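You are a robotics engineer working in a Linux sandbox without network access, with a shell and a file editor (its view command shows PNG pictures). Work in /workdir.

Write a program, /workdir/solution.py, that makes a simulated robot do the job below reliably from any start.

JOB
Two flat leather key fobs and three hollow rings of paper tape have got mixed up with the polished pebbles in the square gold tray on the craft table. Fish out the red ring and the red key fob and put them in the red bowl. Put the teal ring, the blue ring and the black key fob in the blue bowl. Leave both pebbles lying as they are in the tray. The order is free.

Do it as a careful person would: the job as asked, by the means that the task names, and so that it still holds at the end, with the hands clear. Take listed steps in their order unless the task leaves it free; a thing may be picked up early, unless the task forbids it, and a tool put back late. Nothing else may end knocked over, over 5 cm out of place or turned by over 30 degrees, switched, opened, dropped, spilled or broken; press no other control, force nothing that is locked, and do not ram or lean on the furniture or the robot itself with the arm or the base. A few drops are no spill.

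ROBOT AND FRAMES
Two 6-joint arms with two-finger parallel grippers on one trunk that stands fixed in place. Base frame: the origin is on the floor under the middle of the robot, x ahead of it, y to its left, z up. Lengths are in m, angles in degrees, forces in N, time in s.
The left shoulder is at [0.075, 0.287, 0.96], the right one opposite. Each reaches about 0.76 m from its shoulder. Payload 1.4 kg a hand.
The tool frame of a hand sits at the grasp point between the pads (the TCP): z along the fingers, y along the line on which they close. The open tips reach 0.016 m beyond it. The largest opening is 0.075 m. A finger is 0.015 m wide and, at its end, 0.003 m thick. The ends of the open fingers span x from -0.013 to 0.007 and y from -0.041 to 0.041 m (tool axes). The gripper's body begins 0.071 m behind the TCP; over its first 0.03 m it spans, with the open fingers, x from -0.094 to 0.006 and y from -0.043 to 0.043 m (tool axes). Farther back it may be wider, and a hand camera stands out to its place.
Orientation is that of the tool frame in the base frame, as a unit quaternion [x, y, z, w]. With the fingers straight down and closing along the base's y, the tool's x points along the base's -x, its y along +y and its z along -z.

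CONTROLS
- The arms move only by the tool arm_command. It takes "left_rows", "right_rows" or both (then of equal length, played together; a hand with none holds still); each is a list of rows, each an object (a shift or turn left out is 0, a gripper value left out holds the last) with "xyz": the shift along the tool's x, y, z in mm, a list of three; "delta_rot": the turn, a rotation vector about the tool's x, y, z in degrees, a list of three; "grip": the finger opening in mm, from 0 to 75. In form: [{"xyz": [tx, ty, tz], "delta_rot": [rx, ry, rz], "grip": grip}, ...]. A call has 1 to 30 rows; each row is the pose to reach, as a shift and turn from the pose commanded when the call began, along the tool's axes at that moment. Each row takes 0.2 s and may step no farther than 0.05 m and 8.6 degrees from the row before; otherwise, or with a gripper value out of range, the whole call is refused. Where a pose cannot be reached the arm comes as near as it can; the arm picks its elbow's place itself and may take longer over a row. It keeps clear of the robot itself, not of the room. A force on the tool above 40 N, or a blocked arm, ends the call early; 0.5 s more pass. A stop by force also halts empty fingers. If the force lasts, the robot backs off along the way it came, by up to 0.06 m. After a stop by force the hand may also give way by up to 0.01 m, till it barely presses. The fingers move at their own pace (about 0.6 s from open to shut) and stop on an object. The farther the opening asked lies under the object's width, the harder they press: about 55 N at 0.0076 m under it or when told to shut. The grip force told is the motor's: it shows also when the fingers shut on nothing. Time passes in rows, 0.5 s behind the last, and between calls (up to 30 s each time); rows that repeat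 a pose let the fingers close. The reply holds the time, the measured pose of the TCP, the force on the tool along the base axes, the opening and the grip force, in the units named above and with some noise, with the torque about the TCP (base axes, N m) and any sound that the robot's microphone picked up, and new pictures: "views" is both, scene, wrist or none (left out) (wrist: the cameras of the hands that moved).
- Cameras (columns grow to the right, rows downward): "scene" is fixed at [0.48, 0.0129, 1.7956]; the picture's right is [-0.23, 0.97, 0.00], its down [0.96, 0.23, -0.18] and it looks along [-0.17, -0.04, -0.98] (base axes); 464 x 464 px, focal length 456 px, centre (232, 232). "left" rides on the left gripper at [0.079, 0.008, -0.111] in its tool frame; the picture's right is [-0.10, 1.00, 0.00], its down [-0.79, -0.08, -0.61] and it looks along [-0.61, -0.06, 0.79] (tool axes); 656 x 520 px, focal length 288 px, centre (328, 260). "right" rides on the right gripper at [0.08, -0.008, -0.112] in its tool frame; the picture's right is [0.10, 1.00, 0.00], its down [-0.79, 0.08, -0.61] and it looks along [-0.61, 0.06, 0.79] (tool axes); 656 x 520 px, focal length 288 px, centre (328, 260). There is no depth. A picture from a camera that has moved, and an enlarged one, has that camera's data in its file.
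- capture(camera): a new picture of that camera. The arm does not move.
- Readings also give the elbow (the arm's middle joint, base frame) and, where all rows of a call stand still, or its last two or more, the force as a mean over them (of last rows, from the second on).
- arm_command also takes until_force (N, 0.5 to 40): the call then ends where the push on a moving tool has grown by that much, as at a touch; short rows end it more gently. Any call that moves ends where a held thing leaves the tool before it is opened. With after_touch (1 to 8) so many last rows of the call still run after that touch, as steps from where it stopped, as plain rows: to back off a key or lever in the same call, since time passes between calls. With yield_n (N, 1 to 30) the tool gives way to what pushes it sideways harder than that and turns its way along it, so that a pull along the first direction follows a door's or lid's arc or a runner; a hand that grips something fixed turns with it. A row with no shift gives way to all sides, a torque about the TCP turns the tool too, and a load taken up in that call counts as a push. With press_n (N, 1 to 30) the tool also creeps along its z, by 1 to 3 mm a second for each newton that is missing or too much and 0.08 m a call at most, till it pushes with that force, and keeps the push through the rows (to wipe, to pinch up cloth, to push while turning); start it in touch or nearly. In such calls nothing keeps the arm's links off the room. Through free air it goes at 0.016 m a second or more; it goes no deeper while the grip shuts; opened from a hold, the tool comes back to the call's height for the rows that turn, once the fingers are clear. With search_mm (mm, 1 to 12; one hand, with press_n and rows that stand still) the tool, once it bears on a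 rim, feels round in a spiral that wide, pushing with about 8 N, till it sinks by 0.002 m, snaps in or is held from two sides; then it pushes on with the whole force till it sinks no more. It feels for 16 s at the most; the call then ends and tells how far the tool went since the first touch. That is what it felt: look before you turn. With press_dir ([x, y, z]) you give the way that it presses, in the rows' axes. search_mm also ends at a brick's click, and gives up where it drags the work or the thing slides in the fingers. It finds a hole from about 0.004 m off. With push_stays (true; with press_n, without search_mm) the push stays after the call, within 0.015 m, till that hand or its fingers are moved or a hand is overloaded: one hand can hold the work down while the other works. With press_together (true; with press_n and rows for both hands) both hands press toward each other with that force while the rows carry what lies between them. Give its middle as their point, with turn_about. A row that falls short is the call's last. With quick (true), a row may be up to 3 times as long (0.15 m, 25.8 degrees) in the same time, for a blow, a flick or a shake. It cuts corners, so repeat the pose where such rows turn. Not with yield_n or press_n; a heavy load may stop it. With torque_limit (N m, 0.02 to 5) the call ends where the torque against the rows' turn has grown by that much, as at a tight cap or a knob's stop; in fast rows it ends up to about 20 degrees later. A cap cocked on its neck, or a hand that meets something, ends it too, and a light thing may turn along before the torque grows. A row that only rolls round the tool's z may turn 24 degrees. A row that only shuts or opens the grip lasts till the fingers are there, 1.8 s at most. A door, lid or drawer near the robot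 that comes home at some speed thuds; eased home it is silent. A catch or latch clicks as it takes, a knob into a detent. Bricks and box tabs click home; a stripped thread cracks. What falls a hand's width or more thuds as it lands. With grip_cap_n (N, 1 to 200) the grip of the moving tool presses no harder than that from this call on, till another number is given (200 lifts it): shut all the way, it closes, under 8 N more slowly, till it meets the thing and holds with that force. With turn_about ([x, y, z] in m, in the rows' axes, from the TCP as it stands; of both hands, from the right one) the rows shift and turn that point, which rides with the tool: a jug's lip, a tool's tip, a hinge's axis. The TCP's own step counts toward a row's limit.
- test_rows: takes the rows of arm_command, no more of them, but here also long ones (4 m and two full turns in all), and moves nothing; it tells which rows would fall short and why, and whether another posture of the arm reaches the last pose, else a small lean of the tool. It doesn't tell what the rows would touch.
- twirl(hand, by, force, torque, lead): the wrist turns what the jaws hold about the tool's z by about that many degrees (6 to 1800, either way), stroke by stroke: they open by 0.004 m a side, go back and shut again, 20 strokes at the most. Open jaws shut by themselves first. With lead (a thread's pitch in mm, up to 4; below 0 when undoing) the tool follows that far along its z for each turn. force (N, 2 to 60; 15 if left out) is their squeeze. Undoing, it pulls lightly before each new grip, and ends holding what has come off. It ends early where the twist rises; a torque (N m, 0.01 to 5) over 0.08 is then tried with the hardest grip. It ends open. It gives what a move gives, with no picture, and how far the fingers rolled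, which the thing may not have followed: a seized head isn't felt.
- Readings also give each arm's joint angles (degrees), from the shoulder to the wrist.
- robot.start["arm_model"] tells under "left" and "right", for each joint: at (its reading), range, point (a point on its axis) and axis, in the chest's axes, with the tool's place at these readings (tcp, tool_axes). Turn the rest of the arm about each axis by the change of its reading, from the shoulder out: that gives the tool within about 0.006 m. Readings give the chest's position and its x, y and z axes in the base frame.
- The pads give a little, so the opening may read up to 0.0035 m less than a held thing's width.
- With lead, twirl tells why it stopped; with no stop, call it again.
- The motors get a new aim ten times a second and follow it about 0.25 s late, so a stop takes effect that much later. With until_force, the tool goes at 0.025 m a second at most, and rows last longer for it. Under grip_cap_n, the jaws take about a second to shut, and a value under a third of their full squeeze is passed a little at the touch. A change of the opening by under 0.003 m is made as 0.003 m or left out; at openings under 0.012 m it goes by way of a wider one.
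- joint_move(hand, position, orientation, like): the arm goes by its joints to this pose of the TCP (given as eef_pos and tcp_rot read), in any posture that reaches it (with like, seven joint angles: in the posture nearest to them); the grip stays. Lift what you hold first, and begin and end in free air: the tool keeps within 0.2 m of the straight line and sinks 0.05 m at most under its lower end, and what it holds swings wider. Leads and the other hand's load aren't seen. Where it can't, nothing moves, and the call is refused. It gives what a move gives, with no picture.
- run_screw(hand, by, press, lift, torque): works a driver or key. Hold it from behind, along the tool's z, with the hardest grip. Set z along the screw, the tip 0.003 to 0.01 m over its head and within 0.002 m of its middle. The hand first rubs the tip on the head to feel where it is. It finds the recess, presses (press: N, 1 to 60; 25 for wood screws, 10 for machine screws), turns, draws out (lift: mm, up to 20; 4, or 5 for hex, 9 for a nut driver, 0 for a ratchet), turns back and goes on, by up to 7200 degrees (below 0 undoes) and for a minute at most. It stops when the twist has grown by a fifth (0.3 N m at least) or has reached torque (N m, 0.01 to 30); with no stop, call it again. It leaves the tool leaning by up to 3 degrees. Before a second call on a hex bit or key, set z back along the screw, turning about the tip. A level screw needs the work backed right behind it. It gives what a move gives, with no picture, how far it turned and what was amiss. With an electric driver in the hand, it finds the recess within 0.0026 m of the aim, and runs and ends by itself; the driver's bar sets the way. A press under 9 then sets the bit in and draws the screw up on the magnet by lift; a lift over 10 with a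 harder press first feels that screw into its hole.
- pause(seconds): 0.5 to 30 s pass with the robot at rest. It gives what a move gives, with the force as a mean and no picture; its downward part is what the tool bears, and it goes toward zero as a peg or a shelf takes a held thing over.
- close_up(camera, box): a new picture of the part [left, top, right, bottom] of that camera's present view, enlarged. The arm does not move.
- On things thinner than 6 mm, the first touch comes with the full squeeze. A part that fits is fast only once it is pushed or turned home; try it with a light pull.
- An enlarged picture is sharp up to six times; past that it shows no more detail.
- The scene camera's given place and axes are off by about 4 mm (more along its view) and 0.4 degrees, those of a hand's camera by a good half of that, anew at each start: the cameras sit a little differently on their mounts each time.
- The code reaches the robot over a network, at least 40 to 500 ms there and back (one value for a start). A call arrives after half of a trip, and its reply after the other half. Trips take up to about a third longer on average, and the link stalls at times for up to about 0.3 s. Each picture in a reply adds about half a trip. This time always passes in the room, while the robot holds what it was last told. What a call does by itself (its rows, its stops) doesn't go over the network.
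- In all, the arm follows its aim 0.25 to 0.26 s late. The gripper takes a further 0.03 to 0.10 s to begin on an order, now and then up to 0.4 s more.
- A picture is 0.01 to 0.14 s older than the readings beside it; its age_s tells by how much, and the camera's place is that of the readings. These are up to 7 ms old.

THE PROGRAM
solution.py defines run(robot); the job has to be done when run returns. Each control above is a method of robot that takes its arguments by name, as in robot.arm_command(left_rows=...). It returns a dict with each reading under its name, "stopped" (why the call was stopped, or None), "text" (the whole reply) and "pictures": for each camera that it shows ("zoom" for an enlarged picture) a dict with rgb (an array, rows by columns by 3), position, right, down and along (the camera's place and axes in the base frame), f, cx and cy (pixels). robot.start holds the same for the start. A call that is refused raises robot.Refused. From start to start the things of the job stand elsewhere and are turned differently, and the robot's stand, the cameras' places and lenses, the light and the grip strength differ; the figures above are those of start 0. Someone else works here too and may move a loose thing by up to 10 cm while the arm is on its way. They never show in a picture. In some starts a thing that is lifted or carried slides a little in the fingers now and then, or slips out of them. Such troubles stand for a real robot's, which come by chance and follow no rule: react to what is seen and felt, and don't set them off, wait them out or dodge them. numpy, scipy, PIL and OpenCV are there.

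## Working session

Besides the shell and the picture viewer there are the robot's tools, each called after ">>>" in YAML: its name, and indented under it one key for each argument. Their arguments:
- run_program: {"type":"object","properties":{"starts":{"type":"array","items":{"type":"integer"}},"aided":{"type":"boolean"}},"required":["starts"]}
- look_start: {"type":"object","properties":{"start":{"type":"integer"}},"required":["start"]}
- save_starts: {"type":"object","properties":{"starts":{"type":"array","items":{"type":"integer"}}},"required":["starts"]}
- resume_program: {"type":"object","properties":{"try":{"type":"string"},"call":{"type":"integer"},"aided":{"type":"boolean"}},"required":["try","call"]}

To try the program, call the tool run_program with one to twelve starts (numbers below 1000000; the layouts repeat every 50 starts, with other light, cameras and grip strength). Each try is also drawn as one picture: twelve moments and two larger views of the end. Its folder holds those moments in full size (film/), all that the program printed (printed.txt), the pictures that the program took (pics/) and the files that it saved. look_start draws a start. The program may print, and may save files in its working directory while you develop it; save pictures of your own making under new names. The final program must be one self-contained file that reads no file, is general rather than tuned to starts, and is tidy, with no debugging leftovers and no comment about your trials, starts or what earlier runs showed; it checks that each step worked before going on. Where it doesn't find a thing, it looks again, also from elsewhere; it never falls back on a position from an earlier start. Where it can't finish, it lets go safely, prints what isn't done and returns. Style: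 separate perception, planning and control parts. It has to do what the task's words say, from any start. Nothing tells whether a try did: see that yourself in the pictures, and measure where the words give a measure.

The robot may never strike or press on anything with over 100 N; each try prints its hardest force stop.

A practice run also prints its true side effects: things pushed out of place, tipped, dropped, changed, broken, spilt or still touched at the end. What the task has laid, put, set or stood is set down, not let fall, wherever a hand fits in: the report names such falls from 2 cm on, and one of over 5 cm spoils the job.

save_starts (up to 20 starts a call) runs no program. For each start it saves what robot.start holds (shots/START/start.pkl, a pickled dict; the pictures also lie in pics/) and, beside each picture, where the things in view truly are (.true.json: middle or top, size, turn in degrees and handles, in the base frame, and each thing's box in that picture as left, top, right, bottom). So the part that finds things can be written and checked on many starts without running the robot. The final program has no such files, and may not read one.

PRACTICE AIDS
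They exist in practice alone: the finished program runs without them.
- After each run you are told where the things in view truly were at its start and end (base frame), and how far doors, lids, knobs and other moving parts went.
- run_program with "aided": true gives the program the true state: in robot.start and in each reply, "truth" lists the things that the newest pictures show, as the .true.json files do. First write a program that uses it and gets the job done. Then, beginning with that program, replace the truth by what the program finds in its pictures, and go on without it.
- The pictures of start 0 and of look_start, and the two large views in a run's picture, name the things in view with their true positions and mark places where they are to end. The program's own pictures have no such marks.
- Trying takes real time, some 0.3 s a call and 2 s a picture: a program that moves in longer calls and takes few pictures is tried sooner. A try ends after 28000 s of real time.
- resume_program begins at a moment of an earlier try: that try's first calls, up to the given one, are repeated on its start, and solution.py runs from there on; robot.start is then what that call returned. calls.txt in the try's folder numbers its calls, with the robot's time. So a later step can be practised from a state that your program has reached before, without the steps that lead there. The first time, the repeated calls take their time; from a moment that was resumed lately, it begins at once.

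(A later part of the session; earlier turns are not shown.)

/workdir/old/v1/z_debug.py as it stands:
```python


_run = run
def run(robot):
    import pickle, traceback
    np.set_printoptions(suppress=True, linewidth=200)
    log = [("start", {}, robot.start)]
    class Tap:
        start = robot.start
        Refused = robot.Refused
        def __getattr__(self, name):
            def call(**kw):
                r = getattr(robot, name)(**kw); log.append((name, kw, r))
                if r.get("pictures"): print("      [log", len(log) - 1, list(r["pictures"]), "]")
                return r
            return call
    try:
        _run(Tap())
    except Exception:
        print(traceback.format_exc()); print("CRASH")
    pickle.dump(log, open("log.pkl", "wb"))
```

```bash
cd /workdir && cat src/d_control.py; cat src/z_debug.py; cat build.sh brief.sh
```

```text
# ======================================================================================
# Control
# ======================================================================================

GRIP_FORCE = 8.0  # N
EMPTY_GAP = 0.0015
# How far the hand's pose may be from where it is believed to be, before and after its first sighting.
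UNCALIBRATED = np.array([0.02] * 3 + [4 * DEG] * 3)
CALIBRATED = np.array([0.02] * 3 + [1.2 * DEG] * 3)


class Setback(Exception):
    """A step did not work; the table has to be surveyed again."""


class Arm:
    """One arm. Poses are true ones in the surveyed room, unless they are called read or commanded."""

    def __init__(self, robot, side):
        self.robot, self.side = robot, side
        self.kinematics = Kinematics(robot.start, side)
        self.reply = robot.start
        self.commanded = self.read
        self.load = None          # the thing in the fingers, in the tool frame
        self.held_gap = FULL_GAP  # the opening at which it was taken
        self.error = np.zeros(6)  # true less read pose; its turn is in axes that swing round with the arm
        self.sightings = []       # (place, error) of each time that the camera told the true pose
        self.mount = (0.6, None)  # best (quality, pose) of the camera in the tool frame
        self.camera_view()

    # ---- readings

    @property
    def read(self):
        return Pose(np.array(self.reply[f"{self.side}_eef_pos"]),
                    Rotation.from_quat(self.reply[f"{self.side}_tcp_rot"]).as_matrix())

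    @property
    def gap(self):
        return self.reply[f"{self.side}_finger_gap"]

    @property
    def release_gap(self):
        return self.gap + RELEASE_GAP

    @property
    def pose(self):
        return self.read.nudged(self.error_at(self.read.p))

    @property
    def lag(self):
        """How far friction, sag or a touch keep the tool from its command."""
        return self.read.step_to(self.commanded)

    @property
    def reach(self):
        return apart(self.read.p, self.kinematics.shoulder)

    @property
    def uncertainty(self):
        return CALIBRATED if self.sightings else UNCALIBRATED

    def error_at(self, point):
        return np.r_[self.error[:3], turn(self.kinematics.azimuth(point) * UP) @ self.error[3:]]

    def as_read(self, pose):
        return pose.nudged(-self.error_at(pose.p))

    def camera_view(self):
        """The last picture of the hand's camera, in the tool frame, with the hand masked out."""
        view = View.of(self.reply["pictures"][self.side])
        view = view.at(self.read.inverse() @ view.pose)
        if self.gap > 0.055:
            self.mount = max(self.mount, calibrate_mount(view, self.gap), key=lambda mount: mount[0])
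        palm = np.vstack([finger_points(FULL_GAP, side)[-8:] for side in (1, -1)])
        return view.at(self.mount[1] or view.pose).without(
            finger_points(self.gap, 1), finger_points(self.gap, -1), np.vstack([palm, palm - 0.04 * UP]))

    def look(self):
        """A new picture of the hand's camera, placed in the room. It also tells how a load sits in the fingers."""
        self.call([self.commanded], views="wrist")
        view = self.camera_view()
        if self.load:
            fit = fit_outlines(view, [self.load], [IN_THE_FINGERS], reaches=(10, 8, 5, 4, 3, 3))
            debug(f"    in hand {fit.support[0]:.2f} {(self.load.pose.step_to(fit.things[0].pose) * np.repeat([1e3, 1 / DEG], 3)).round(1)} gap {self.gap}")
            if fit.support[0] > SEEN:
                self.load = fit.things[0]
            view = view.without(self.load.corners, grow=8)
        return view.at(self.pose @ view.pose)

    def learn(self, view, fitted):
        """Learn the tool's true pose from a picture of `look` and the place that its camera has been fitted to."""
        pose = fitted.pose @ view.pose.inverse() @ self.pose
        error = self.read.step_to(pose)
        self.error = np.r_[error[:3], error[3:] @ turn(self.kinematics.azimuth(pose.p) * UP)]
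        self.sightings.append((pose.p, self.error))
        debug(f"    error {(error[:3] * 1e3).round(1)} {(error[3:] / DEG).round(1)} mount {self.mount[0]:.2f}")

    # ---- moving

    def call(self, poses, gap=None, views="none", **options):
        rows = []
        for pose in poses:
            relative = self.commanded.inverse() @ pose
            rows.append({"xyz": (1000 * relative.p).tolist(),
                         "delta_rot": Rotation.from_matrix(relative.R).as_rotvec(degrees=True).tolist()})
            if gap is not None:
                rows[-1]["grip"] = 1000 * float(np.clip(gap, 0, FULL_GAP))
        try:
            self.reply = self.robot.arm_command(**{f"{self.side}_rows": rows}, views=views, **options)
        except self.robot.Refused as refusal:
            raise Setback(f"a move was refused: {refusal}") from None
        ended_short = self.reply["stopped"] or f"{self.side} hand out of reach" in self.reply["text"]
        self.commanded = self.read if ended_short else poses[-1]
        if ended_short: debug("    short:", self.reply["text"].splitlines()[-1])
        if self.reply["stopped"]:
            raise Setback(self.reply["stopped"])
        if self.load and self.gap < EMPTY_GAP:
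            raise Setback(f"the {self.load.name} has left the fingers")
        if self.load and self.gap > self.held_gap + 0.001:
            self.held_gap = FULL_GAP
            raise Setback(f"something besides the {self.load.name} is prying the fingers apart")

    def follow(self, path, pace, gap=None):
        """Command poses along the path, in rows of at most `pace` metres and 7 degrees."""
        path = [self.commanded, *path]
        steps = [a.step_to(b) for a, b in zip(path, path[1:])]
        lengths = [max(np.linalg.norm(step[:3]) / pace, np.linalg.norm(step[3:]) / (7 * DEG), 1e-6) for step in steps]
        marks = np.cumsum([0] + lengths)
        poses = []
        for mark in np.linspace(0, marks[-1], int(np.ceil(marks[-1])) + 1)[1:]:
            k = min(np.searchsorted(marks, mark) - 1, len(steps) - 1)
            poses.append(path[k].nudged(steps[k] * (mark - marks[k]) / lengths[k]))
        poses.append(poses[-1])
        for first in range(0, len(poses), 30):
            self.call(poses[first:first + 30], gap)

    def swing(self, pose, gap=None, pace=0.03):
        """A long move above the things, with the errors that the arm showed last near its goal."""
        if self.sightings:
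            _, self.error = min(reversed(self.sightings), key=lambda sighting: round(apart(sighting[0], pose.p), 2))
        goal = self.as_read(pose).shifted(max(self.lag[2], 0) * UP)
        self.follow(self.kinematics.swing(self.commanded, goal, lambda tool: lowest(tool, self.gap, self.load)), pace, gap)

    def approach(self, pose, tolerance, gap=None):
        """A short move, corrected until the tool stands at the pose or slightly under it."""
        for attempt in range(4):
            miss = self.pose.step_to(pose)
            debug(f"      miss {(miss[:3] * 1e3).round(1)} {(miss[3:] / DEG).round(1)} lag {(self.lag[:3] * 1e3).round(1)}")
            if 0 < miss[2] < 0.005:
                miss[2] = 0
            if (np.linalg.norm(miss[:2]) < tolerance and miss[2] > -2 * tolerance and miss[2] <= 0
                    and np.linalg.norm(miss[3:]) < 1 * DEG and (attempt or gap is None)):
                return
            if self.lag[2] < -0.025:
                raise Setback("something is in the hand's way")
            self.follow([self.commanded.nudged(miss)], 0.015, gap)

    def descend(self, pose, beyond=0.0):
        """Down to the pose, or so far beyond it, unless the tool touches first. Gives its height over the pose."""
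        most_lag = max(0.03 * self.reach, 0.005 - self.lag[2])
        for _ in range(10):
            miss = self.pose.step_to(pose)
            height, spare = -miss[2], most_lag + self.lag[2]
            debug(f"      down {(miss[:3] * 1e3).round(1)} {(miss[3:] / DEG).round(1)} lag {self.lag[2] * 1e3:.1f} of {most_lag * 1e3:.1f} F {self.reply[self.side + '_force']}")
            if height + beyond < 0.001 or spare < 0.001:
                break
            if height > 0.005:
                step = np.r_[miss[:2], -np.clip(height - 0.006, 0.002, 0.010), miss[3:]]
            else:
                step = np.r_[0, 0, -min(height + beyond, spare), 0, 0, 0]
            self.follow([self.commanded.nudged(step)], 0.005)
        return self.pose.p[2] - pose.p[2]

    def rise(self, height):
        """Straight up till fingers and load are at least this high."""
        for _ in range(3):
            missing = height - lowest(self.pose, self.gap, self.load)
            debug(f"      rise {missing * 1e3:.1f} lag {self.lag[2] * 1e3:.1f}")
            if missing < 0.002:
                return
            self.follow([self.read.shifted((missing + max(self.lag[2], 0.012 * self.reach)) * UP)], 0.015)

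    def shut(self):
        self.call([self.commanded], 0.0, grip_cap_n=GRIP_FORCE)
        self.call([self.commanded] * 2)
        self.held_gap = self.gap

    def open(self, gap):
        self.load = None
        self.call([self.commanded], gap)

    def carry_over(self, pose):
        """Lift the load and bring it to above this tool pose."""
        self.rise(CARRY_Z)
        self.swing(raised(pose, self.gap, CARRY_Z, self.load), pace=0.025)

    def line_up(self, pose, rim, tolerance, gap=None):
        """Come to above this tool pose, with fingers and load just over the height of a rim."""
        self.approach(raised(pose, gap or self.gap, rim + 0.009, self.load), tolerance, gap)

    def hover(self, pose, rim, gap=None):
        """From above, come down past a rim to a little over this tool pose."""
        self.line_up(pose, rim, 0.003, gap)
        self.approach(pose.shifted(HOVER * UP), 0.003)

    def release(self):
        debug(f"    released at {(self.pose @ self.load.pose).p.round(4)} bottom {self.load.at(self.pose @ self.load.pose).bottom:.4f} gap {self.gap}")
        self.open(self.release_gap)
        self.rise(LOOK_Z)

    def put_down(self, pose, most_height):
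        """Carry the load to this tool pose and let it go there, unless it comes to rest too high."""
        self.carry_over(pose)
        self.hover(pose, TRAY_RIM_Z)
        if self.descend(pose, beyond=0.001) > most_height:
            raise Setback(f"the {self.load.name} is held up above its place")
        self.release()

    def park(self):
        """Up and out to the side, clear of the table and of the scene camera's view of it."""
        outward = np.sign(self.kinematics.shoulder[1]) * 50 * DEG
        place = np.r_[(self.kinematics.shoulder + 0.26 * heading(outward))[:2], 0.99]
        if np.linalg.norm(self.pose.p - place) > 0.04:
            self.rise(LOOK_Z)
            self.swing(Pose(place, tool_axes(heading(outward + np.pi / 2), 5 * DEG)), pace=0.04)


# ======================================================================================
# The job
# ======================================================================================

MOST_TRIES = 9     # for each thing
MOST_DRIFT = 0.025  # a thing seen farther than this from its place has been moved; else the hand is off
DETOUR_COST = 12   # of setting a thing down in the tray on its way, against the costs of the planner


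@dataclass
class Task:
    shape: Shape
    colour: str
    bowl: str
    tries: int = 0
    regrips: int = 0         # tries to take it up again after it has slipped into its bowl
    set_down: bool = False   # a hand has set it into its bowl
    in_bowl: bool = False    # it was in its bowl when last seen
    last_seen: np.ndarray = None
    failed_lines: list = field(default_factory=list)  # closing lines of grasps that came to nothing

    @property
    def name(self):
        return f"{self.colour} {self.shape.name}"

    @property
    def done(self):
        return self.in_bowl and (self.set_down or self.regrips >= 2)


@dataclass
class Plan:
    arm: Arm
    grasp: Grasp
    direct: bool  # straight to the bowl, not by way of a better place in the tray
    cost: float


class Job:
    def __init__(self, robot):
        self.arms = [Arm(robot, side) for side in ("left", "right")]
        self.surveyor = Surveyor(robot)
        self.scene = Scene()
        # The flat fobs go first, so that the rings come to lie on them.
        self.tasks = [Task(FOB, "red", "red"), Task(RING, "red", "red"),
                      Task(FOB, "black", "blue"), Task(RING, "teal", "blue"), Task(RING, "blue", "blue")]

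    # ---- knowing where things are

    def survey(self, tasks):
        self.scene = self.surveyor.survey([(task.shape, task.colour) for task in tasks],
                                          [task.name for task in tasks if task.done], self.scene)
        if self.scene.tray is None:
            raise Setback("the tray is not to be seen")
        for task in tasks:
            if task.name in self.scene.items:
                self.note(task, self.scene.items[task.name])

    def note(self, task, item):
        self.scene.items[task.name] = item
        bowl = self.scene.bowl_at(item.pose.p)
        task.last_seen = item.pose.p
        task.in_bowl = bowl is not None and bowl.colour == task.bowl
        task.set_down = task.set_down and task.in_bowl

    def look_around(self, shape, colour, points):
        """Seek with the hands' cameras what the scene camera has not found."""
        for point in points:
            arm = min(self.arms, key=lambda option: apart(option.kinematics.shoulder, point))
            vantage = plan_look(arm, point)
            if vantage is None:
                continue
            arm.swing(vantage, gap=FULL_GAP)
            view = arm.look()
            arm.park()
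            level = BOWL_RIM_Z if shape is BOWL else self.scene.floor_at(point)
            quality, thing = (find if shape is BOWL else find_anyhow)(view, Thing.lying(shape, colour, point, level), 0.12)
            debug(f"    look around {point.round(3)} {quality:.2f} {thing.pose.p.round(3)}")
            if quality > SEEN + 0.1:
                self.scene.views[thing.name] = view
                return thing
        raise Setback(f"the {colour} {shape.name} is not to be seen")

    def sight_item(self, arm, item, radius, strict):
        """Find the item with the hand's camera, and from it the hand. Gives the item's refined pose."""
        view = arm.look().behind(self.scene.screens)
        quality, seen = recognise(view, item, radius, self.scene.views[item.name])
        debug(f"    seen {quality:.2f} {((seen.pose.p - item.pose.p) * 1e3).round(1)} tilt {seen.tilt / DEG:.0f}")
        for bowl in self.scene.bowls.values():
            # What lies in or behind a bowl is hard to make out; then the bowl tells where the hand is.
            if quality < WELL_SEEN and apart(bowl.pose.p, item.pose.p) < BOWL_RADIUS + 0.035:
                if self.sight_bowl(arm, view, bowl, radius) is bowl:
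                    return item
        if quality < SEEN + 0.15 * strict or apart(seen.pose.p, item.pose.p) > radius:
            raise Setback(f"the {item.name} is not where it was")
        raised_by = max(seen.pose.p[2] - item.pose.p[2] - 0.012, 0)  # it may lie on something
        level = item.tilt < 1 * DEG and seen.tilt < 3 * arm.uncertainty[3] + 2 * DEG and not raised_by
        expected = item.at(Pose(item.pose.p + raised_by * UP, (seen.levelled() if level else seen).pose.R))
        landmarks = self.scene.landmarks(item)
        fit = locate_camera(view, expected, seen, landmarks, RESTING if level else TUMBLED, arm.uncertainty)
        debug(f"    support {np.round(fit.support, 2)} sight {np.round(fit.sight, 1)} tilt {fit.things[0].tilt / DEG:.0f} moved {((fit.things[0].pose.p - item.pose.p) * 1e3).round(1)}")
        for thing, support, sight in zip(landmarks, fit.support[1:], fit.sight[1:]):
            if strict and support < 0.3 and sight > 0.7:
                raise Setback(f"the {thing.name} is not where it was")
        arm.learn(view, fit.view)
        return fit.things[0] if fit.things[0].tilt > 4 * DEG else fit.things[0].levelled()

    def sight_bowl(self, arm, view, bowl, radius):
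        """Find the bowl in a picture of the hand's camera, and from it the hand. Gives the bowl as seen, or None."""
        quality, seen = find(view, bowl, radius, freedom=ROCKING)
        debug(f"    bowl {quality:.2f} {((seen.pose.p - bowl.pose.p) * 1e3).round(1)} tilt {seen.tilt / DEG:.0f}")
        if quality < SEEN:
            return None
        if apart(seen.pose.p, bowl.pose.p) > MOST_DRIFT:
            return bowl.shifted((seen.pose.p - bowl.pose.p) * (1, 1, 0))
        arm.learn(view, locate_camera(view, bowl, seen, [], SURVEYED, arm.uncertainty).view)
        return bowl

    # ---- planning

    def release_in_bowl(self, arm, task, load, gap):
        bowl = self.scene.bowls[task.bowl]
        more_rings = any(other.shape is RING and other.bowl == task.bowl for other in self.tasks if other is not task)
        return plan_release(arm, self.scene, load, gap, bowl_seats(arm, self.scene, load, bowl, more_rings), bowl)

    def release_in_tray(self, arm, task, load, gap):
        nearer = min(self.arms, key=lambda option: apart(option.kinematics.shoulder, self.scene.bowls[task.bowl].pose.p))
        return plan_release(arm, self.scene, load, gap, tray_seats(self.scene, load, nearer.kinematics.shoulder), self.scene.tray)

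    def plan(self, task, item, arms, like=None):
        """The cheapest way to take the item and bring it to its bowl or nearer to it; `like` is a grasp to keep to."""
        def extra_cost(grasp):
            cost = 2.5 * sum(abs(line @ grasp.tool.R[:, 1]) > 0.9 for line in task.failed_lines)
            return cost + (angle_between(like.tool.R, grasp.tool.R) / (20 * DEG) if like else 0)

        best = Plan(None, None, False, np.inf)
        for arm in arms:
            grasps = plan_grasp(arm, self.scene, item, extra_cost)
            for direct, planner in ((True, self.release_in_bowl), (False, self.release_in_tray)):
                for grasp in grasps[:8]:
                    cost = grasp.cost + DETOUR_COST * (not direct)
                    if cost < best.cost - 1:
                        release = planner(arm, task, item.at(grasp.tool.inverse() @ item.pose), grasp.width + RELEASE_GAP)
                        if release and cost + release.cost < best.cost:
                            best = Plan(arm, grasp, direct, cost + release.cost)
            if best.cost < DETOUR_COST:
                break
        if best.arm is None:
            raise Setback(f"there is no way to take the {item.name}")
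        debug(f"    plan {best.arm.side} direct {best.direct} lean {lean_of(best.grasp.tool) / DEG:.0f} closing {best.grasp.tool.R[:2, 1].round(2)} width {best.grasp.width:.3f} gap {best.grasp.gap:.3f} cost {best.grasp.cost:.1f} of {best.cost:.1f}")
        return best

    # ---- acting

    def pick(self, task, item, plan):
        """Take hold of the item. Gives the plan as it was carried out."""
        arm, strict = plan.arm, task.tries < MOST_TRIES / 2
        for _ in range(3):
            arm.swing(raised(plan.grasp.tool, plan.grasp.gap, LOOK_Z), gap=plan.grasp.gap)
            item = self.sight_item(arm, item, 0.03, strict)
            before, plan = plan, self.plan(task, item, [arm], like=plan.grasp)
            if angle_between(before.grasp.tool.R, plan.grasp.tool.R) < 25 * DEG:
                break
        else:
            raise Setback(f"it is not clear how the {item.name} lies")
        grasp = plan.grasp
        arm.hover(grasp.tool, TRAY_RIM_Z, grasp.gap)
        closer = self.sight_item(arm, item, 0.012, strict)
        line, leeway = grasp.tool.R[:, 1], 0.004 + 0.008 * np.sin(closer.tilt)
        if abs(np.ptp(closer.corners @ line) - np.ptp(item.corners @ line)) > leeway:
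            raise Setback(f"the {item.name} does not lie as it did")
        grasp.tool = grasp.tool.shifted(closer.pose.p - item.pose.p)
        task.failed_lines.append(line)
        if arm.descend(grasp.tool, beyond=0.003 * grasp.on_floor) > 0.006:
            raise Setback(f"the fingers are held up above the {item.name}")
        arm.shut()
        debug(f"    gap {arm.gap} force {arm.reply[arm.side + '_gripper_force']} at {(arm.pose.step_to(grasp.tool)[:3] * 1e3).round(1)}")
        if abs(arm.gap - grasp.width + 0.001) > leeway:
            arm.open(grasp.gap)
            raise Setback(f"the fingers missed the {item.name}")
        task.failed_lines.pop()
        task.set_down = task.in_bowl = False
        arm.load = closer.at(arm.pose.inverse() @ closer.pose.shifted((arm.pose.p - grasp.tool.p) @ line * line))
        return plan

    def carry_to_bowl(self, arm, task):
        """Bring the load over its bowl, following the bowl if it has been moved. Gives the way to release it."""
        for _ in range(4):
            bowl, gap = self.scene.bowls[task.bowl], arm.release_gap
            release = self.release_in_bowl(arm, task, arm.load, gap)
            if release is None:
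                break
            debug(f"    release cost {release.cost:.1f} lean {lean_of(release) / DEG:.0f} closing {release.R[:2, 1].round(2)} seat {((release.seat - bowl.pose.p) * 1e3).round(1)}")
            arm.carry_over(release.tool(gap, arm.load))
            arm.line_up(release.tool(gap, arm.load), BOWL_RIM_Z, 0.01)
            seen = self.sight_bowl(arm, arm.look(), bowl, 0.12)
            if seen is bowl:
                return release
            if seen:
                self.scene.shift_bowl(bowl, seen.pose.p - bowl.pose.p)
            elif aside := plan_look(arm, self.scene.tray.pose.p):
                arm.carry_over(aside)
                self.survey([other for other in self.tasks if other.done])
        raise Setback(f"the {task.name} cannot be brought to the {task.bowl} bowl")

    def set_into_bowl(self, arm, task):
        """Set the load down in its bowl. Where it comes to rest too high, lift it and aim again."""
        for most_height in (0.006, 0.006, 0.018):
            release, bowl = self.carry_to_bowl(arm, task), self.scene.bowls[task.bowl]
            arm.hover(release.tool(arm.release_gap, arm.load), BOWL_RIM_Z)
            seen = self.sight_bowl(arm, arm.look(), bowl, 0.02)
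            if seen in (bowl, None) and arm.descend(release.tool(arm.release_gap, arm.load), beyond=0.001) < most_height:
                arm.release()
                task.set_down = True
                return
        raise Setback(f"the {task.name} is held up above its place")

    def let_go(self, arm, origin):
        """After a setback with a load: put it back where it was taken if it is still held, and open the hand."""
        load, arm.load = arm.load, None
        try:
            arm.call([arm.commanded] * 4)
            if arm.gap > EMPTY_GAP:
                arm.load = load
                arm.put_down(origin, np.inf)
                return
        except Setback:
            arm.load = None
            if arm.gap > EMPTY_GAP:
                arm.descend(raised(arm.pose, arm.gap, TABLE_Z, load))
        arm.open(arm.gap + 2 * RELEASE_GAP)

    def transfer(self, task):
        tray = self.scene.tray.pose.p
        if task.bowl not in self.scene.bowls:
            sides = [tray + (x, y, 0) for x in (-0.05, 0.08) for y in (0.28, -0.28)]
            self.scene.bowls[task.bowl] = self.look_around(BOWL, task.bowl, sides)
        bowl = self.scene.bowls[task.bowl]
        if task.name not in self.scene.items:
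            points = [point for point in (task.last_seen, bowl.pose.p, tray, (bowl.pose.p + tray) / 2) if point is not None]
            self.note(task, self.look_around(task.shape, task.colour, points))
            if task.done:
                return
        item = self.scene.items[task.name]
        arms = sorted(self.arms, key=lambda option: apart(option.kinematics.shoulder, bowl.pose.p))
        plan = self.pick(task, item, self.plan(task, item, arms))
        arm = plan.arm
        try:
            if plan.direct:
                self.set_into_bowl(arm, task)
            elif release := self.release_in_tray(arm, task, arm.load, arm.release_gap):
                arm.put_down(release.tool(arm.release_gap, arm.load), 0.018)
        finally:
            task.last_seen = arm.pose.p
            if arm.load:
                self.let_go(arm, plan.grasp.tool)

    def run(self):
        for _ in range(MOST_TRIES * len(self.tasks)):
            try:
                for arm in self.arms:
                    arm.park()
                self.survey(self.tasks)
                undone = [task for task in self.tasks if not task.done and task.tries < MOST_TRIES]
                if not undone:
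                    break
                task = min(undone, key=lambda option: option.tries // 3)  # a stubborn one waits till the others are gone
                task.regrips += task.in_bowl
                task.tries += not task.in_bowl
                debug("TASK", task.name, task.tries)
                self.transfer(task)
            except Setback as setback:
                print(f"Setback: {setback}")
        for task in self.tasks:
            if not task.in_bowl:
                print(f"Not done: the {task.name} was not seen in the {task.bowl} bowl.")
            elif not task.set_down:
                print(f"The {task.name} is in the {task.bowl} bowl, but it slipped in and could not be set down anew.")
        if all(task.in_bowl and task.set_down for task in self.tasks):
            print("Done: all five things were set down and seen in their bowls.")


def run(robot):
    Job(robot).run()


import builtins, pickle, traceback, time, random
_lines = []
def debug(*a):
    _lines.append(" ".join(str(x) for x in a))
def print(*a):
    debug("PRINT", *a); builtins.print(str(" ".join(str(x) for x in a))[:90])

DROPS = __DROPS__
_run = run
def run(robot):
    np.set_printoptions(suppress=True, linewidth=200)
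    log = [("start", {}, robot.start)]
    class Tap:
        start = robot.start
        Refused = robot.Refused
        def __getattr__(self, name):
            def call(**kw):
                r = getattr(robot, name)(**kw)
                if r.get("pictures"):
                    debug("      [log", len(log), list(r["pictures"]), "]")
                log.append((name, kw, r))
                return r
            return call
    if DROPS:
        rng = random.Random(int(1e4 * robot.start["left_eef_pos"][0]) + int(1e6 * robot.start["right_eef_pos"][1]) + DROPS)
        dropped = set()
        follow = Arm.follow
        def dropping(self, path, pace, gap=None):
            if self.load and len(path) > 10 and self.load.name not in dropped and apart(path[0].p, path[-1].p) > 0.05:
                dropped.add(self.load.name)
                k = rng.randrange(3, len(path))
                follow(self, path[:k], pace, gap)
                debug("TEST DROP", self.load.name, self.pose.p.round(3))
                load, self.load = self.load, None
                self.call([self.commanded], self.gap + 0.012)
                self.call([self.commanded], 0.0)
                self.load = load
                raise Setback("test drop")
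            follow(self, path, pace, gap)
        Arm.follow = dropping
    t = time.process_time()
    try:
        _run(Tap())
    except Exception:
        debug(traceback.format_exc()); builtins.print("CRASH", traceback.format_exc()[-300:])
    debug("cpu", time.process_time() - t)
    open("debug.txt", "w").write("\n".join(_lines) + "\n")
    pickle.dump(log, open("log.pkl", "wb"))
#!/bin/sh
# ./build.sh [final | drop seed]
cd /workdir
cat src/a_head.py src/b_perception.py src/c_planning.py src/d_control.py > /tmp/all.py
{ cat /tmp/all.py; printf '\n\ndebug = print\n'; } > core.py
if [ "$1" = final ]; then grep -v 'debug(' /tmp/all.py > solution.py
else { cat /tmp/all.py; sed "s/__DROPS__/${1:-0}/" src/z_debug.py; } > solution.py; fi
python3 -c "import core, solution"
#!/bin/sh
# short form of a run's debug.txt
for r in "$@"; do echo "=== $r"; grep -e PRINT -e TASK -e 'TEST' -e 'seen ' -e 'bowl [01]\.[0-9][0-9] \[.*tilt' -e 'in hand' -e 'plan .*direct False' -e 'look around' -e Trace -e Error -e short -e cpu /workdir/runs/$r/debug.txt | cut -c1-110 | awk '/TASK/{printf "\n%s |",$0;next} /seen /&&!/PRINT/{printf " s%s",$2;next} /^    bowl/{printf " b%s",$2;next} /in hand/{printf " h%s",$3;next} {printf " <%s>",$0}'; echo; done
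```

```bash
cd /workdir && sed -n 138,265p src/b_perception.py
```

```text
    usable = clear[:, len(steps) // 2] > 0.99
    found = usable & (top > 2) & (top >= before) & (top >= after)
    offset = steps[peak] + 0.25 * np.clip((before - after) / np.minimum(before - 2 * top + after, -1e-6), -2, 2)
    return offset, found, usable


# ---- fitting known shapes

def outline_of(view, thing, corners, count):
    """Evenly spread points round these corners of the thing as seen, and their outward normals in the picture."""
    pixels = view.project(thing.pose.place(corners))
    starts = cv2.convexHull(pixels.astype(np.float32), returnPoints=False).ravel()
    ends = np.roll(starts, -1)
    sides = pixels[ends] - pixels[starts]
    lengths = np.linalg.norm(sides, axis=1)
    bounds = np.r_[0, np.cumsum(lengths)]
    along = (np.arange(count) + 0.5) / count * bounds[-1]
    side = np.clip(np.searchsorted(bounds, along) - 1, 0, len(starts) - 1)
    share = ((along - bounds[side]) / np.maximum(lengths[side], 1e-9))[:, None]
    points = corners[starts[side]] * (1 - share) + corners[ends[side]] * share
    return thing.pose.place(points), unit(np.c_[sides[side, 1], -sides[side, 0]])


def model_edges(view, thing, with_face=True):
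    """Points on the edges that the thing shows, outline first, and their normals in the picture."""
    points, normals = outline_of(view, thing, thing.shape.corners, OUTLINE_POINTS)
    facing = thing.pose.R[:, 2] @ unit(view.pose.p - thing.pose.p)
    if thing.shape is RING and with_face and abs(facing) > 0.3:
        for radius, outward in ((RING_RADIUS, 1), (RING_BORE, -1)):
            face = outline_of(view, thing, at_height(circle(radius), np.sign(facing) * RING_HEIGHT / 2), 40)
            points, normals = np.vstack([points, face[0]]), np.vstack([normals, outward * face[1]])
    return points, normals


def normal_gradient(view, points, normals):
    """How many pixels each point travels along its normal per metre of shift in the room."""
    local = view.pose.inverse().place(points)
    depth = np.maximum(local[:, 2:], 0.01)
    inward = -(normals * local[:, :2]).sum(1, keepdims=True) / depth
    return (view.focal / depth * np.c_[normals, inward]) @ view.pose.R.T


def robust_step(jacobian, misfit, state, tolerance):
    """Change of the state, counted in standard deviations of its prior, that best explains the misfit."""
    step = np.zeros(len(state))
    for _ in range(6):
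        weights = 2 / (1 + ((misfit - jacobian @ step) / tolerance) ** 2)
        weighted = jacobian.T * weights
        step = np.linalg.solve(weighted @ jacobian + np.eye(len(state)), weighted @ misfit - state)
    return step


@dataclass
class Fit:
    view: View
    things: list
    support: list  # for each thing, the share of its edges in sight that the picture shows
    sight: list    # for each thing, the share of its edges that is in sight


def fit_outlines(view, things, freedoms, camera_freedom=FIXED, pivot=None, reaches=(8, 5, 4, 3, 3), aligned=0,
                 first_guess=FIXED):
    """Move the things and the camera, each within its freedom, till their edges lie on those of the picture.

    Edges are sought within each of the reaches (pixels) in turn, for the first `aligned` things only close by.
    The camera starts from the first guess, which counts in units of its freedom.
    """
    pivot = view.pose.p if pivot is None else pivot
    images = [contrast_image(view, thing.shape) for thing in things]
    spread = np.concatenate([camera_freedom, *freedoms, [0.3]])  # the last is a common offset of all edges
    state = np.r_[first_guess, np.zeros(len(spread) - 6)]
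    fit = Fit(view.at(view.pose.nudged(first_guess * camera_freedom, pivot)), things, [], [])
    for widest in reaches:
        blocks, misfits, fit.support, fit.sight = [], [], [], []
        for k, (thing, image) in enumerate(zip(fit.things, images)):
            reach = min(widest, 4) if k < aligned else widest
            points, normals = model_edges(fit.view, thing, with_face=reach <= 4)
            offset, found, clear = find_edges(fit.view, image, fit.view.project(points), normals, reach)
            shown = clear & fit.view.shows(thing, points)
            found &= shown
            offset -= state[-1] * spread[-1]
            gradient = normal_gradient(fit.view, points, normals)
            block = np.zeros((len(points), len(spread)))
            block[:, :6] = -np.c_[gradient, np.cross(points - pivot, gradient)]
            block[:, 6 * k + 6:6 * k + 12] = np.c_[gradient, np.cross(points - thing.pose.p, gradient)]
            block[:, -1] = 1
            blocks.append(block[found] * spread)
            misfits.append(offset[found])
            fit.support.append((found & (np.abs(offset) < 1.5)).sum() / max(shown.sum(), 0.4 * len(points)))
            fit.sight.append(shown.mean())
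        state += robust_step(np.vstack(blocks), np.concatenate(misfits), state, max(0.5, widest / 5))
        steps = (state * spread)[:-1].reshape(-1, 6)
        fit.view = view.at(view.pose.nudged(steps[0], pivot))
        fit.things = [thing.at(thing.pose.nudged(step)) for thing, step in zip(things, steps[1:])]
    return fit


# ---- searching

def best_match(view, thing, features, around, radius):
    """Slide the thing over the picture within a radius of a point. Gives (score, the thing where it fits best)."""
    region = view.covered_by(around + at_height(circle(radius), 0.0))
    if not region.any():
        return -1.0, thing
    points, normals = model_edges(view, thing)
    inside, middle = thing.pose.place(thing.shape.core), view.project(thing.pose.p)
    edge, core = view.project(points) - middle, view.project(inside) - middle
    edge_shown, core_shown = view.shows(thing, points), view.shows(thing, inside)
    beyond = (edge + normals * max(0.004 * view.scale(thing.pose.p), 2))[:OUTLINE_POINTS]
    half = int(np.abs(np.vstack([beyond, edge, core])).max()) + 2
    if half > 400:
        return -1.0, thing
    template = np.zeros((2 * half + 1, 2 * half + 1, 3), np.float32)
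    nx, ny = normals.T
    for channel, spots, shown, weights in ((0, core, core_shown, 1.0), (0, beyond, np.ones(len(beyond)), -0.5),
                                           (1, edge, edge_shown, nx * nx - ny * ny), (2, edge, edge_shown, 2 * nx * ny)):
        columns, rows = np.round(spots + half).astype(int).T
        np.add.at(template, (rows, columns, channel), weights * shown / max(shown.sum(), len(spots) / 2))
    left, top, width, height = cv2.boundingRect(region.astype(np.uint8))
    padded = cv2.copyMakeBorder(features, half, half, half, half, cv2.BORDER_CONSTANT)
    score = cv2.matchTemplate(padded[top:top + height + 2 * half, left:left + width + 2 * half], template, cv2.TM_CCORR)
    score[~region[top:top + height, left:left + width]] = -1
    row, column = np.unravel_index(score.argmax(), score.shape)
    return float(score[row, column]), thing.at(Pose(view.on_plane((left + column, top + row), thing.pose.p[2]), thing.pose.R))


def level_orientations(shape):
    return [turn(yaw * UP) for yaw in np.arange(0, max(shape.symmetry, 0.01), 15 * DEG)]
```

```bash
cd /workdir && ./build.sh 11 && tail -5 solution.py && grep -n "^DROPS" solution.py
```

```text
    except Exception:
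        debug(traceback.format_exc()); builtins.print("CRASH", traceback.format_exc()[-300:])
    debug("cpu", time.process_time() - t)
    open("debug.txt", "w").write("\n".join(_lines) + "\n")
    pickle.dump(log, open("log.pkl", "wb"))
1573:DROPS = 11
```

>>> run_program:
  starts: [9,10]

```text
start 9: the program ran to its end; ended at 467 s after 314 calls; force stops 0; side effects: none; picture: runs/008_start9/film.png
truly, at the start (base frame, m): paper tape roll middle [0.475, -0.05, 0.812], turned 90.0 degrees; cat bowl middle [0.433, -0.295, 0.82], turned 135.0 degrees; paper tape roll middle [0.475, 0.055, 0.812], turned 90.0 degrees; cat bowl middle [0.464, 0.279, 0.82], turned 130.0 degrees; paper tape roll middle [0.36, 0.0, 0.812], turned 90.0 degrees; leather key fob middle [0.405, 0.065, 0.806], turned -180.0 degrees; leather key fob middle [0.405, -0.065, 0.806], turned -180.0 degrees; gold tray middle [0.425, 0.0, 0.822], turned 90.0 degrees; polished pebble middle [0.44, 0.002, 0.813], turned 180.0 degrees; polished pebble middle [0.515, 0.003, 0.813], turned 90.0 degrees; felt flower middle [0.61, -0.19, 0.804], turned 90.0 degrees; wooden star plaque middle [0.636, -0.11, 0.804], turned 90.0 degrees; resin pendant mould middle [0.62, -0.01, 0.808], turned 90.0 degrees; leather key fob middle [0.63, -0.28, 0.802], turned 90.0 degrees; resin pendant mould middle [0.62, 0.06, 0.808], turned 90.0 degrees
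truly, at the end (base frame, m): paper tape roll middle [0.434, -0.295, 0.816], turned -7.0 degrees; cat bowl middle [0.433, -0.295, 0.82], turned 136.0 degrees; paper tape roll middle [0.49, 0.279, 0.816], turned 179.0 degrees; cat bowl middle [0.465, 0.28, 0.82], turned 131.0 degrees; paper tape roll middle [0.438, 0.28, 0.816], turned 111.0 degrees; leather key fob middle [0.47, 0.281, 0.807], turned 89.0 degrees; leather key fob middle [0.431, -0.294, 0.807], turned 88.0 degrees; leftover yarn ball middle [0.61, -0.53, 0.825], turned 90.0 degrees; thread spool middle [0.63, 0.53, 0.826], turned 90.0 degrees; thread spool middle [0.63, 0.58, 0.826], turned 90.0 degrees; badge blank middle [0.63, 0.44, 0.802], turned 90.0 degrees
Setback: test drop
Setback: test drop
Setback: test drop
Setback: test drop
Setback: test drop
Done: all five things were set down and seen in their bowls.

start 10: the program ran to its end; ended at 569 s after 315 calls; force stops 0; side effects: key fob red was dropped, not set down; leather key fob was let fall 5 cm into its place; picture: runs/008_start10/film.png
truly, at the start (base frame, m): paper tape roll middle [0.525, -0.05, 0.812], turned 90.0 degrees; cat bowl middle [0.491, -0.227, 0.82], turned 15.0 degrees; paper tape roll middle [0.525, 0.055, 0.812], turned 90.0 degrees; cat bowl middle [0.529, 0.297, 0.82], turned -116.0 degrees; paper tape roll middle [0.41, 0.0, 0.812], turned 90.0 degrees; leather key fob middle [0.455, 0.065, 0.806], turned -180.0 degrees; leather key fob middle [0.455, -0.065, 0.806], turned -180.0 degrees; badge blank middle [0.68, 0.32, 0.802], turned 90.0 degrees; leather key fob middle [0.68, -0.28, 0.802], turned 90.0 degrees; felt flower middle [0.66, -0.19, 0.804], turned 90.0 degrees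; badge blank middle [0.68, 0.38, 0.802], turned 90.0 degrees; wooden heart plaque middle [0.695, 0.22, 0.804], turned 90.0 degrees; gold tray middle [0.475, 0.0, 0.822], turned 90.0 degrees; polished pebble middle [0.49, 0.002, 0.813], turned 180.0 degrees; badge blank middle [0.68, 0.44, 0.802], turned 90.0 degrees; polished pebble middle [0.565, 0.003, 0.813], turned 90.0 degrees
truly, at the end (base frame, m): paper tape roll middle [0.492, -0.231, 0.816], turned 96.0 degrees; cat bowl middle [0.49, -0.229, 0.82], turned 14.0 degrees; paper tape roll middle [0.553, 0.297, 0.816], turned 93.0 degrees; cat bowl middle [0.529, 0.297, 0.82], turned -116.0 degrees; paper tape roll middle [0.51, 0.295, 0.83], turned 180.0 degrees; leather key fob middle [0.527, 0.298, 0.807], turned 89.0 degrees; leather key fob middle [0.489, -0.23, 0.807], turned 98.0 degrees
Setback: test drop
Setback: test drop
Setback: test drop
Setback: test drop
Setback: test drop
Done: all five things were set down and seen in their bowls.
```

```bash
cd /workdir && ./brief.sh 008_start9 008_start10; grep -n -e TEST -e TASK -e PRINT -e released -e 'plan ' runs/008_start10/debug.txt
```

```text
=== 008_start9

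TASK red key fob 1 | s1.00 s1.00 <TEST DROP red key fob [ 0.43  -0.231  0.875]> <PRINT Setback: test drop>
TASK red key fob 2 | s1.00 s0.98 h1.00 b0.95 h0.97 b0.96
TASK red ring 1 | s0.99 s0.99 <TEST DROP red ring [ 0.475 -0.123  0.882]> <PRINT Setback: test drop>
TASK red ring 2 | s1.00 s1.00 h0.99 b0.94 h0.97 b0.92
TASK black key fob 1 | s1.00 s1.00 <TEST DROP black key fob [0.428 0.14  0.877]> <PRINT Setback: test drop>
TASK black key fob 2 | s1.00 s1.00 h0.95 b1.00 h0.90 b1.00
TASK teal ring 1 | s0.98 s0.99 <TEST DROP teal ring [0.481 0.153 0.88 ]> <PRINT Setback: test drop>
TASK teal ring 2 | s0.99 s0.96 h0.86 b0.98 h0.89 b1.00
TASK blue ring 1 | s0.99 s0.99 <TEST DROP blue ring [0.432 0.266 0.873]> <PRINT Setback: test drop>
TASK blue ring 1 | s0.95 s0.95 h0.66 b1.00 h0.66 b1.00 <PRINT Done: all five things were set down and seen in their bowls.> <cpu 67.075513621>
=== 008_start10

TASK red key fob 1 | s1.00 s1.00 <TEST DROP red key fob [ 0.496 -0.217  0.874]> <PRINT Setback: test drop>
TASK red key fob 1 | s1.00 s0.91 h1.00 b0.85 h0.95 b0.94
TASK red ring 1 | s0.99 s0.99 <TEST DROP red ring [ 0.517 -0.17   0.877]> <PRINT Setback: test drop>
TASK red ring 2 | s0.98 s0.89 h0.99 b0.98 h0.98 b0.96
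TASK black key fob 1 | s1.00 s1.00 <TEST DROP black key fob [0.525 0.247 0.883]> <PRINT Setback: test drop>
TASK black key fob 2 | s1.00 s1.00 h1.00 b1.00 h0.93 b0.96
TASK teal ring 1 | s0.99 s0.99 <TEST DROP teal ring [0.536 0.104 0.88 ]> <PRINT Setback: test drop>
TASK teal ring 2 | s0.99 s0.99 h0.86 b1.00 h0.94 b1.00
TASK blue ring 1 | s0.99 s0.99 <TEST DROP blue ring [0.507 0.266 0.884]> <PRINT Setback: test drop>
TASK blue ring 1 | s0.97 s0.95 h0.94 b0.94 h0.72 b0.92 <PRINT Done: all five things were set down and seen in their bowls.> <cpu 68.181509436>
16:TASK red key fob 1
17:    plan right direct True lean 6 closing [-1. -0.] width 0.040 gap 0.058 cost 0.5 of 0.5
22:    plan right direct True lean 6 closing [-1.   -0.01] width 0.040 gap 0.058 cost 0.5 of 0.5
47:TEST DROP red key fob [ 0.496 -0.217  0.874]
48:PRINT Setback: test drop
64:TASK red key fob 1
65:    plan right direct True lean 12 closing [-0.22  0.97] width 0.040 gap 0.050 cost 6.4 of 6.4
70:    plan right direct True lean 15 closing [-0.22  0.97] width 0.040 gap 0.050 cost 6.1 of 6.1
115:    released at [ 0.4966 -0.2236  0.8082] bottom 0.8044 gap 0.0394
132:TASK red ring 1
133:    plan right direct True lean 18 closing [-0.5   0.87] width 0.044 gap 0.062 cost 0.3 of 0.9
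138:    plan right direct True lean 18 closing [-0.5   0.87] width 0.044 gap 0.062 cost 0.3 of 0.9
162:TEST DROP red ring [ 0.517 -0.17   0.877]
163:PRINT Setback: test drop
180:TASK red ring 2
181:    plan right direct True lean 39 closing [-0.94  0.34] width 0.044 gap 0.062 cost 17.4 of 20.1
186:    plan right direct True lean 24 closing [-0.98  0.17] width 0.044 gap 0.062 cost 11.0 of 17.4
225:    released at [ 0.4998 -0.2236  0.8233] bottom 0.8083 gap 0.0421
242:TASK black key fob 1
243:    plan left direct True lean 6 closing [1.   0.01] width 0.040 gap 0.058 cost 0.5 of 0.5
248:    plan left direct True lean 6 closing [1.   0.01] width 0.040 gap 0.058 cost 0.5 of 0.5
272:TEST DROP black key fob [0.525 0.247 0.883]
273:PRINT Setback: test drop
290:TASK black key fob 2
291:    plan left direct True lean 12 closing [-0.08  1.  ] width 0.040 gap 0.058 cost 1.1 of 1.1
296:    plan left direct True lean 12 closing [-0.08  1.  ] width 0.040 gap 0.058 cost 1.2 of 1.2
339:    released at [0.5339 0.3021 0.8065] bottom 0.8041 gap 0.0394
357:TASK teal ring 1
358:    plan left direct True lean 21 closing [0.5  0.87] width 0.044 gap 0.062 cost 0.6 of 1.7
363:    plan left direct True lean 21 closing [0.5  0.87] width 0.044 gap 0.062 cost 0.6 of 1.7
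385:TEST DROP teal ring [0.536 0.104 0.88 ]
386:PRINT Setback: test drop
402:TASK teal ring 2
403:    plan left direct True lean 15 closing [0.34 0.94] width 0.011 gap 0.029 cost 5.0 of 5.1
408:    plan left direct True lean 15 closing [0.34 0.94] width 0.011 gap 0.029 cost 5.0 of 5.1
444:    released at [0.5577 0.3013 0.8175] bottom 0.8070 gap 0.0092
461:TASK blue ring 1
462:    plan left direct True lean 15 closing [0.64 0.77] width 0.044 gap 0.062 cost 0.0 of 2.9
467:    plan left direct True lean 15 closing [0.64 0.77] width 0.044 gap 0.062 cost 0.0 of 2.9
488:TEST DROP blue ring [0.507 0.266 0.884]
489:PRINT Setback: test drop
505:TASK blue ring 1
506:    plan left direct True lean 15 closing [0.41 0.91] width 0.020 gap 0.030 cost 11.0 of 21.7
511:    plan left direct True lean 15 closing [0.42 0.91] width 0.016 gap 0.026 cost 6.0 of 16.8
550:    released at [0.5121 0.2984 0.8306] bottom 0.8086 gap 0.0159
568:PRINT Done: all five things were set down and seen in their bowls.
```

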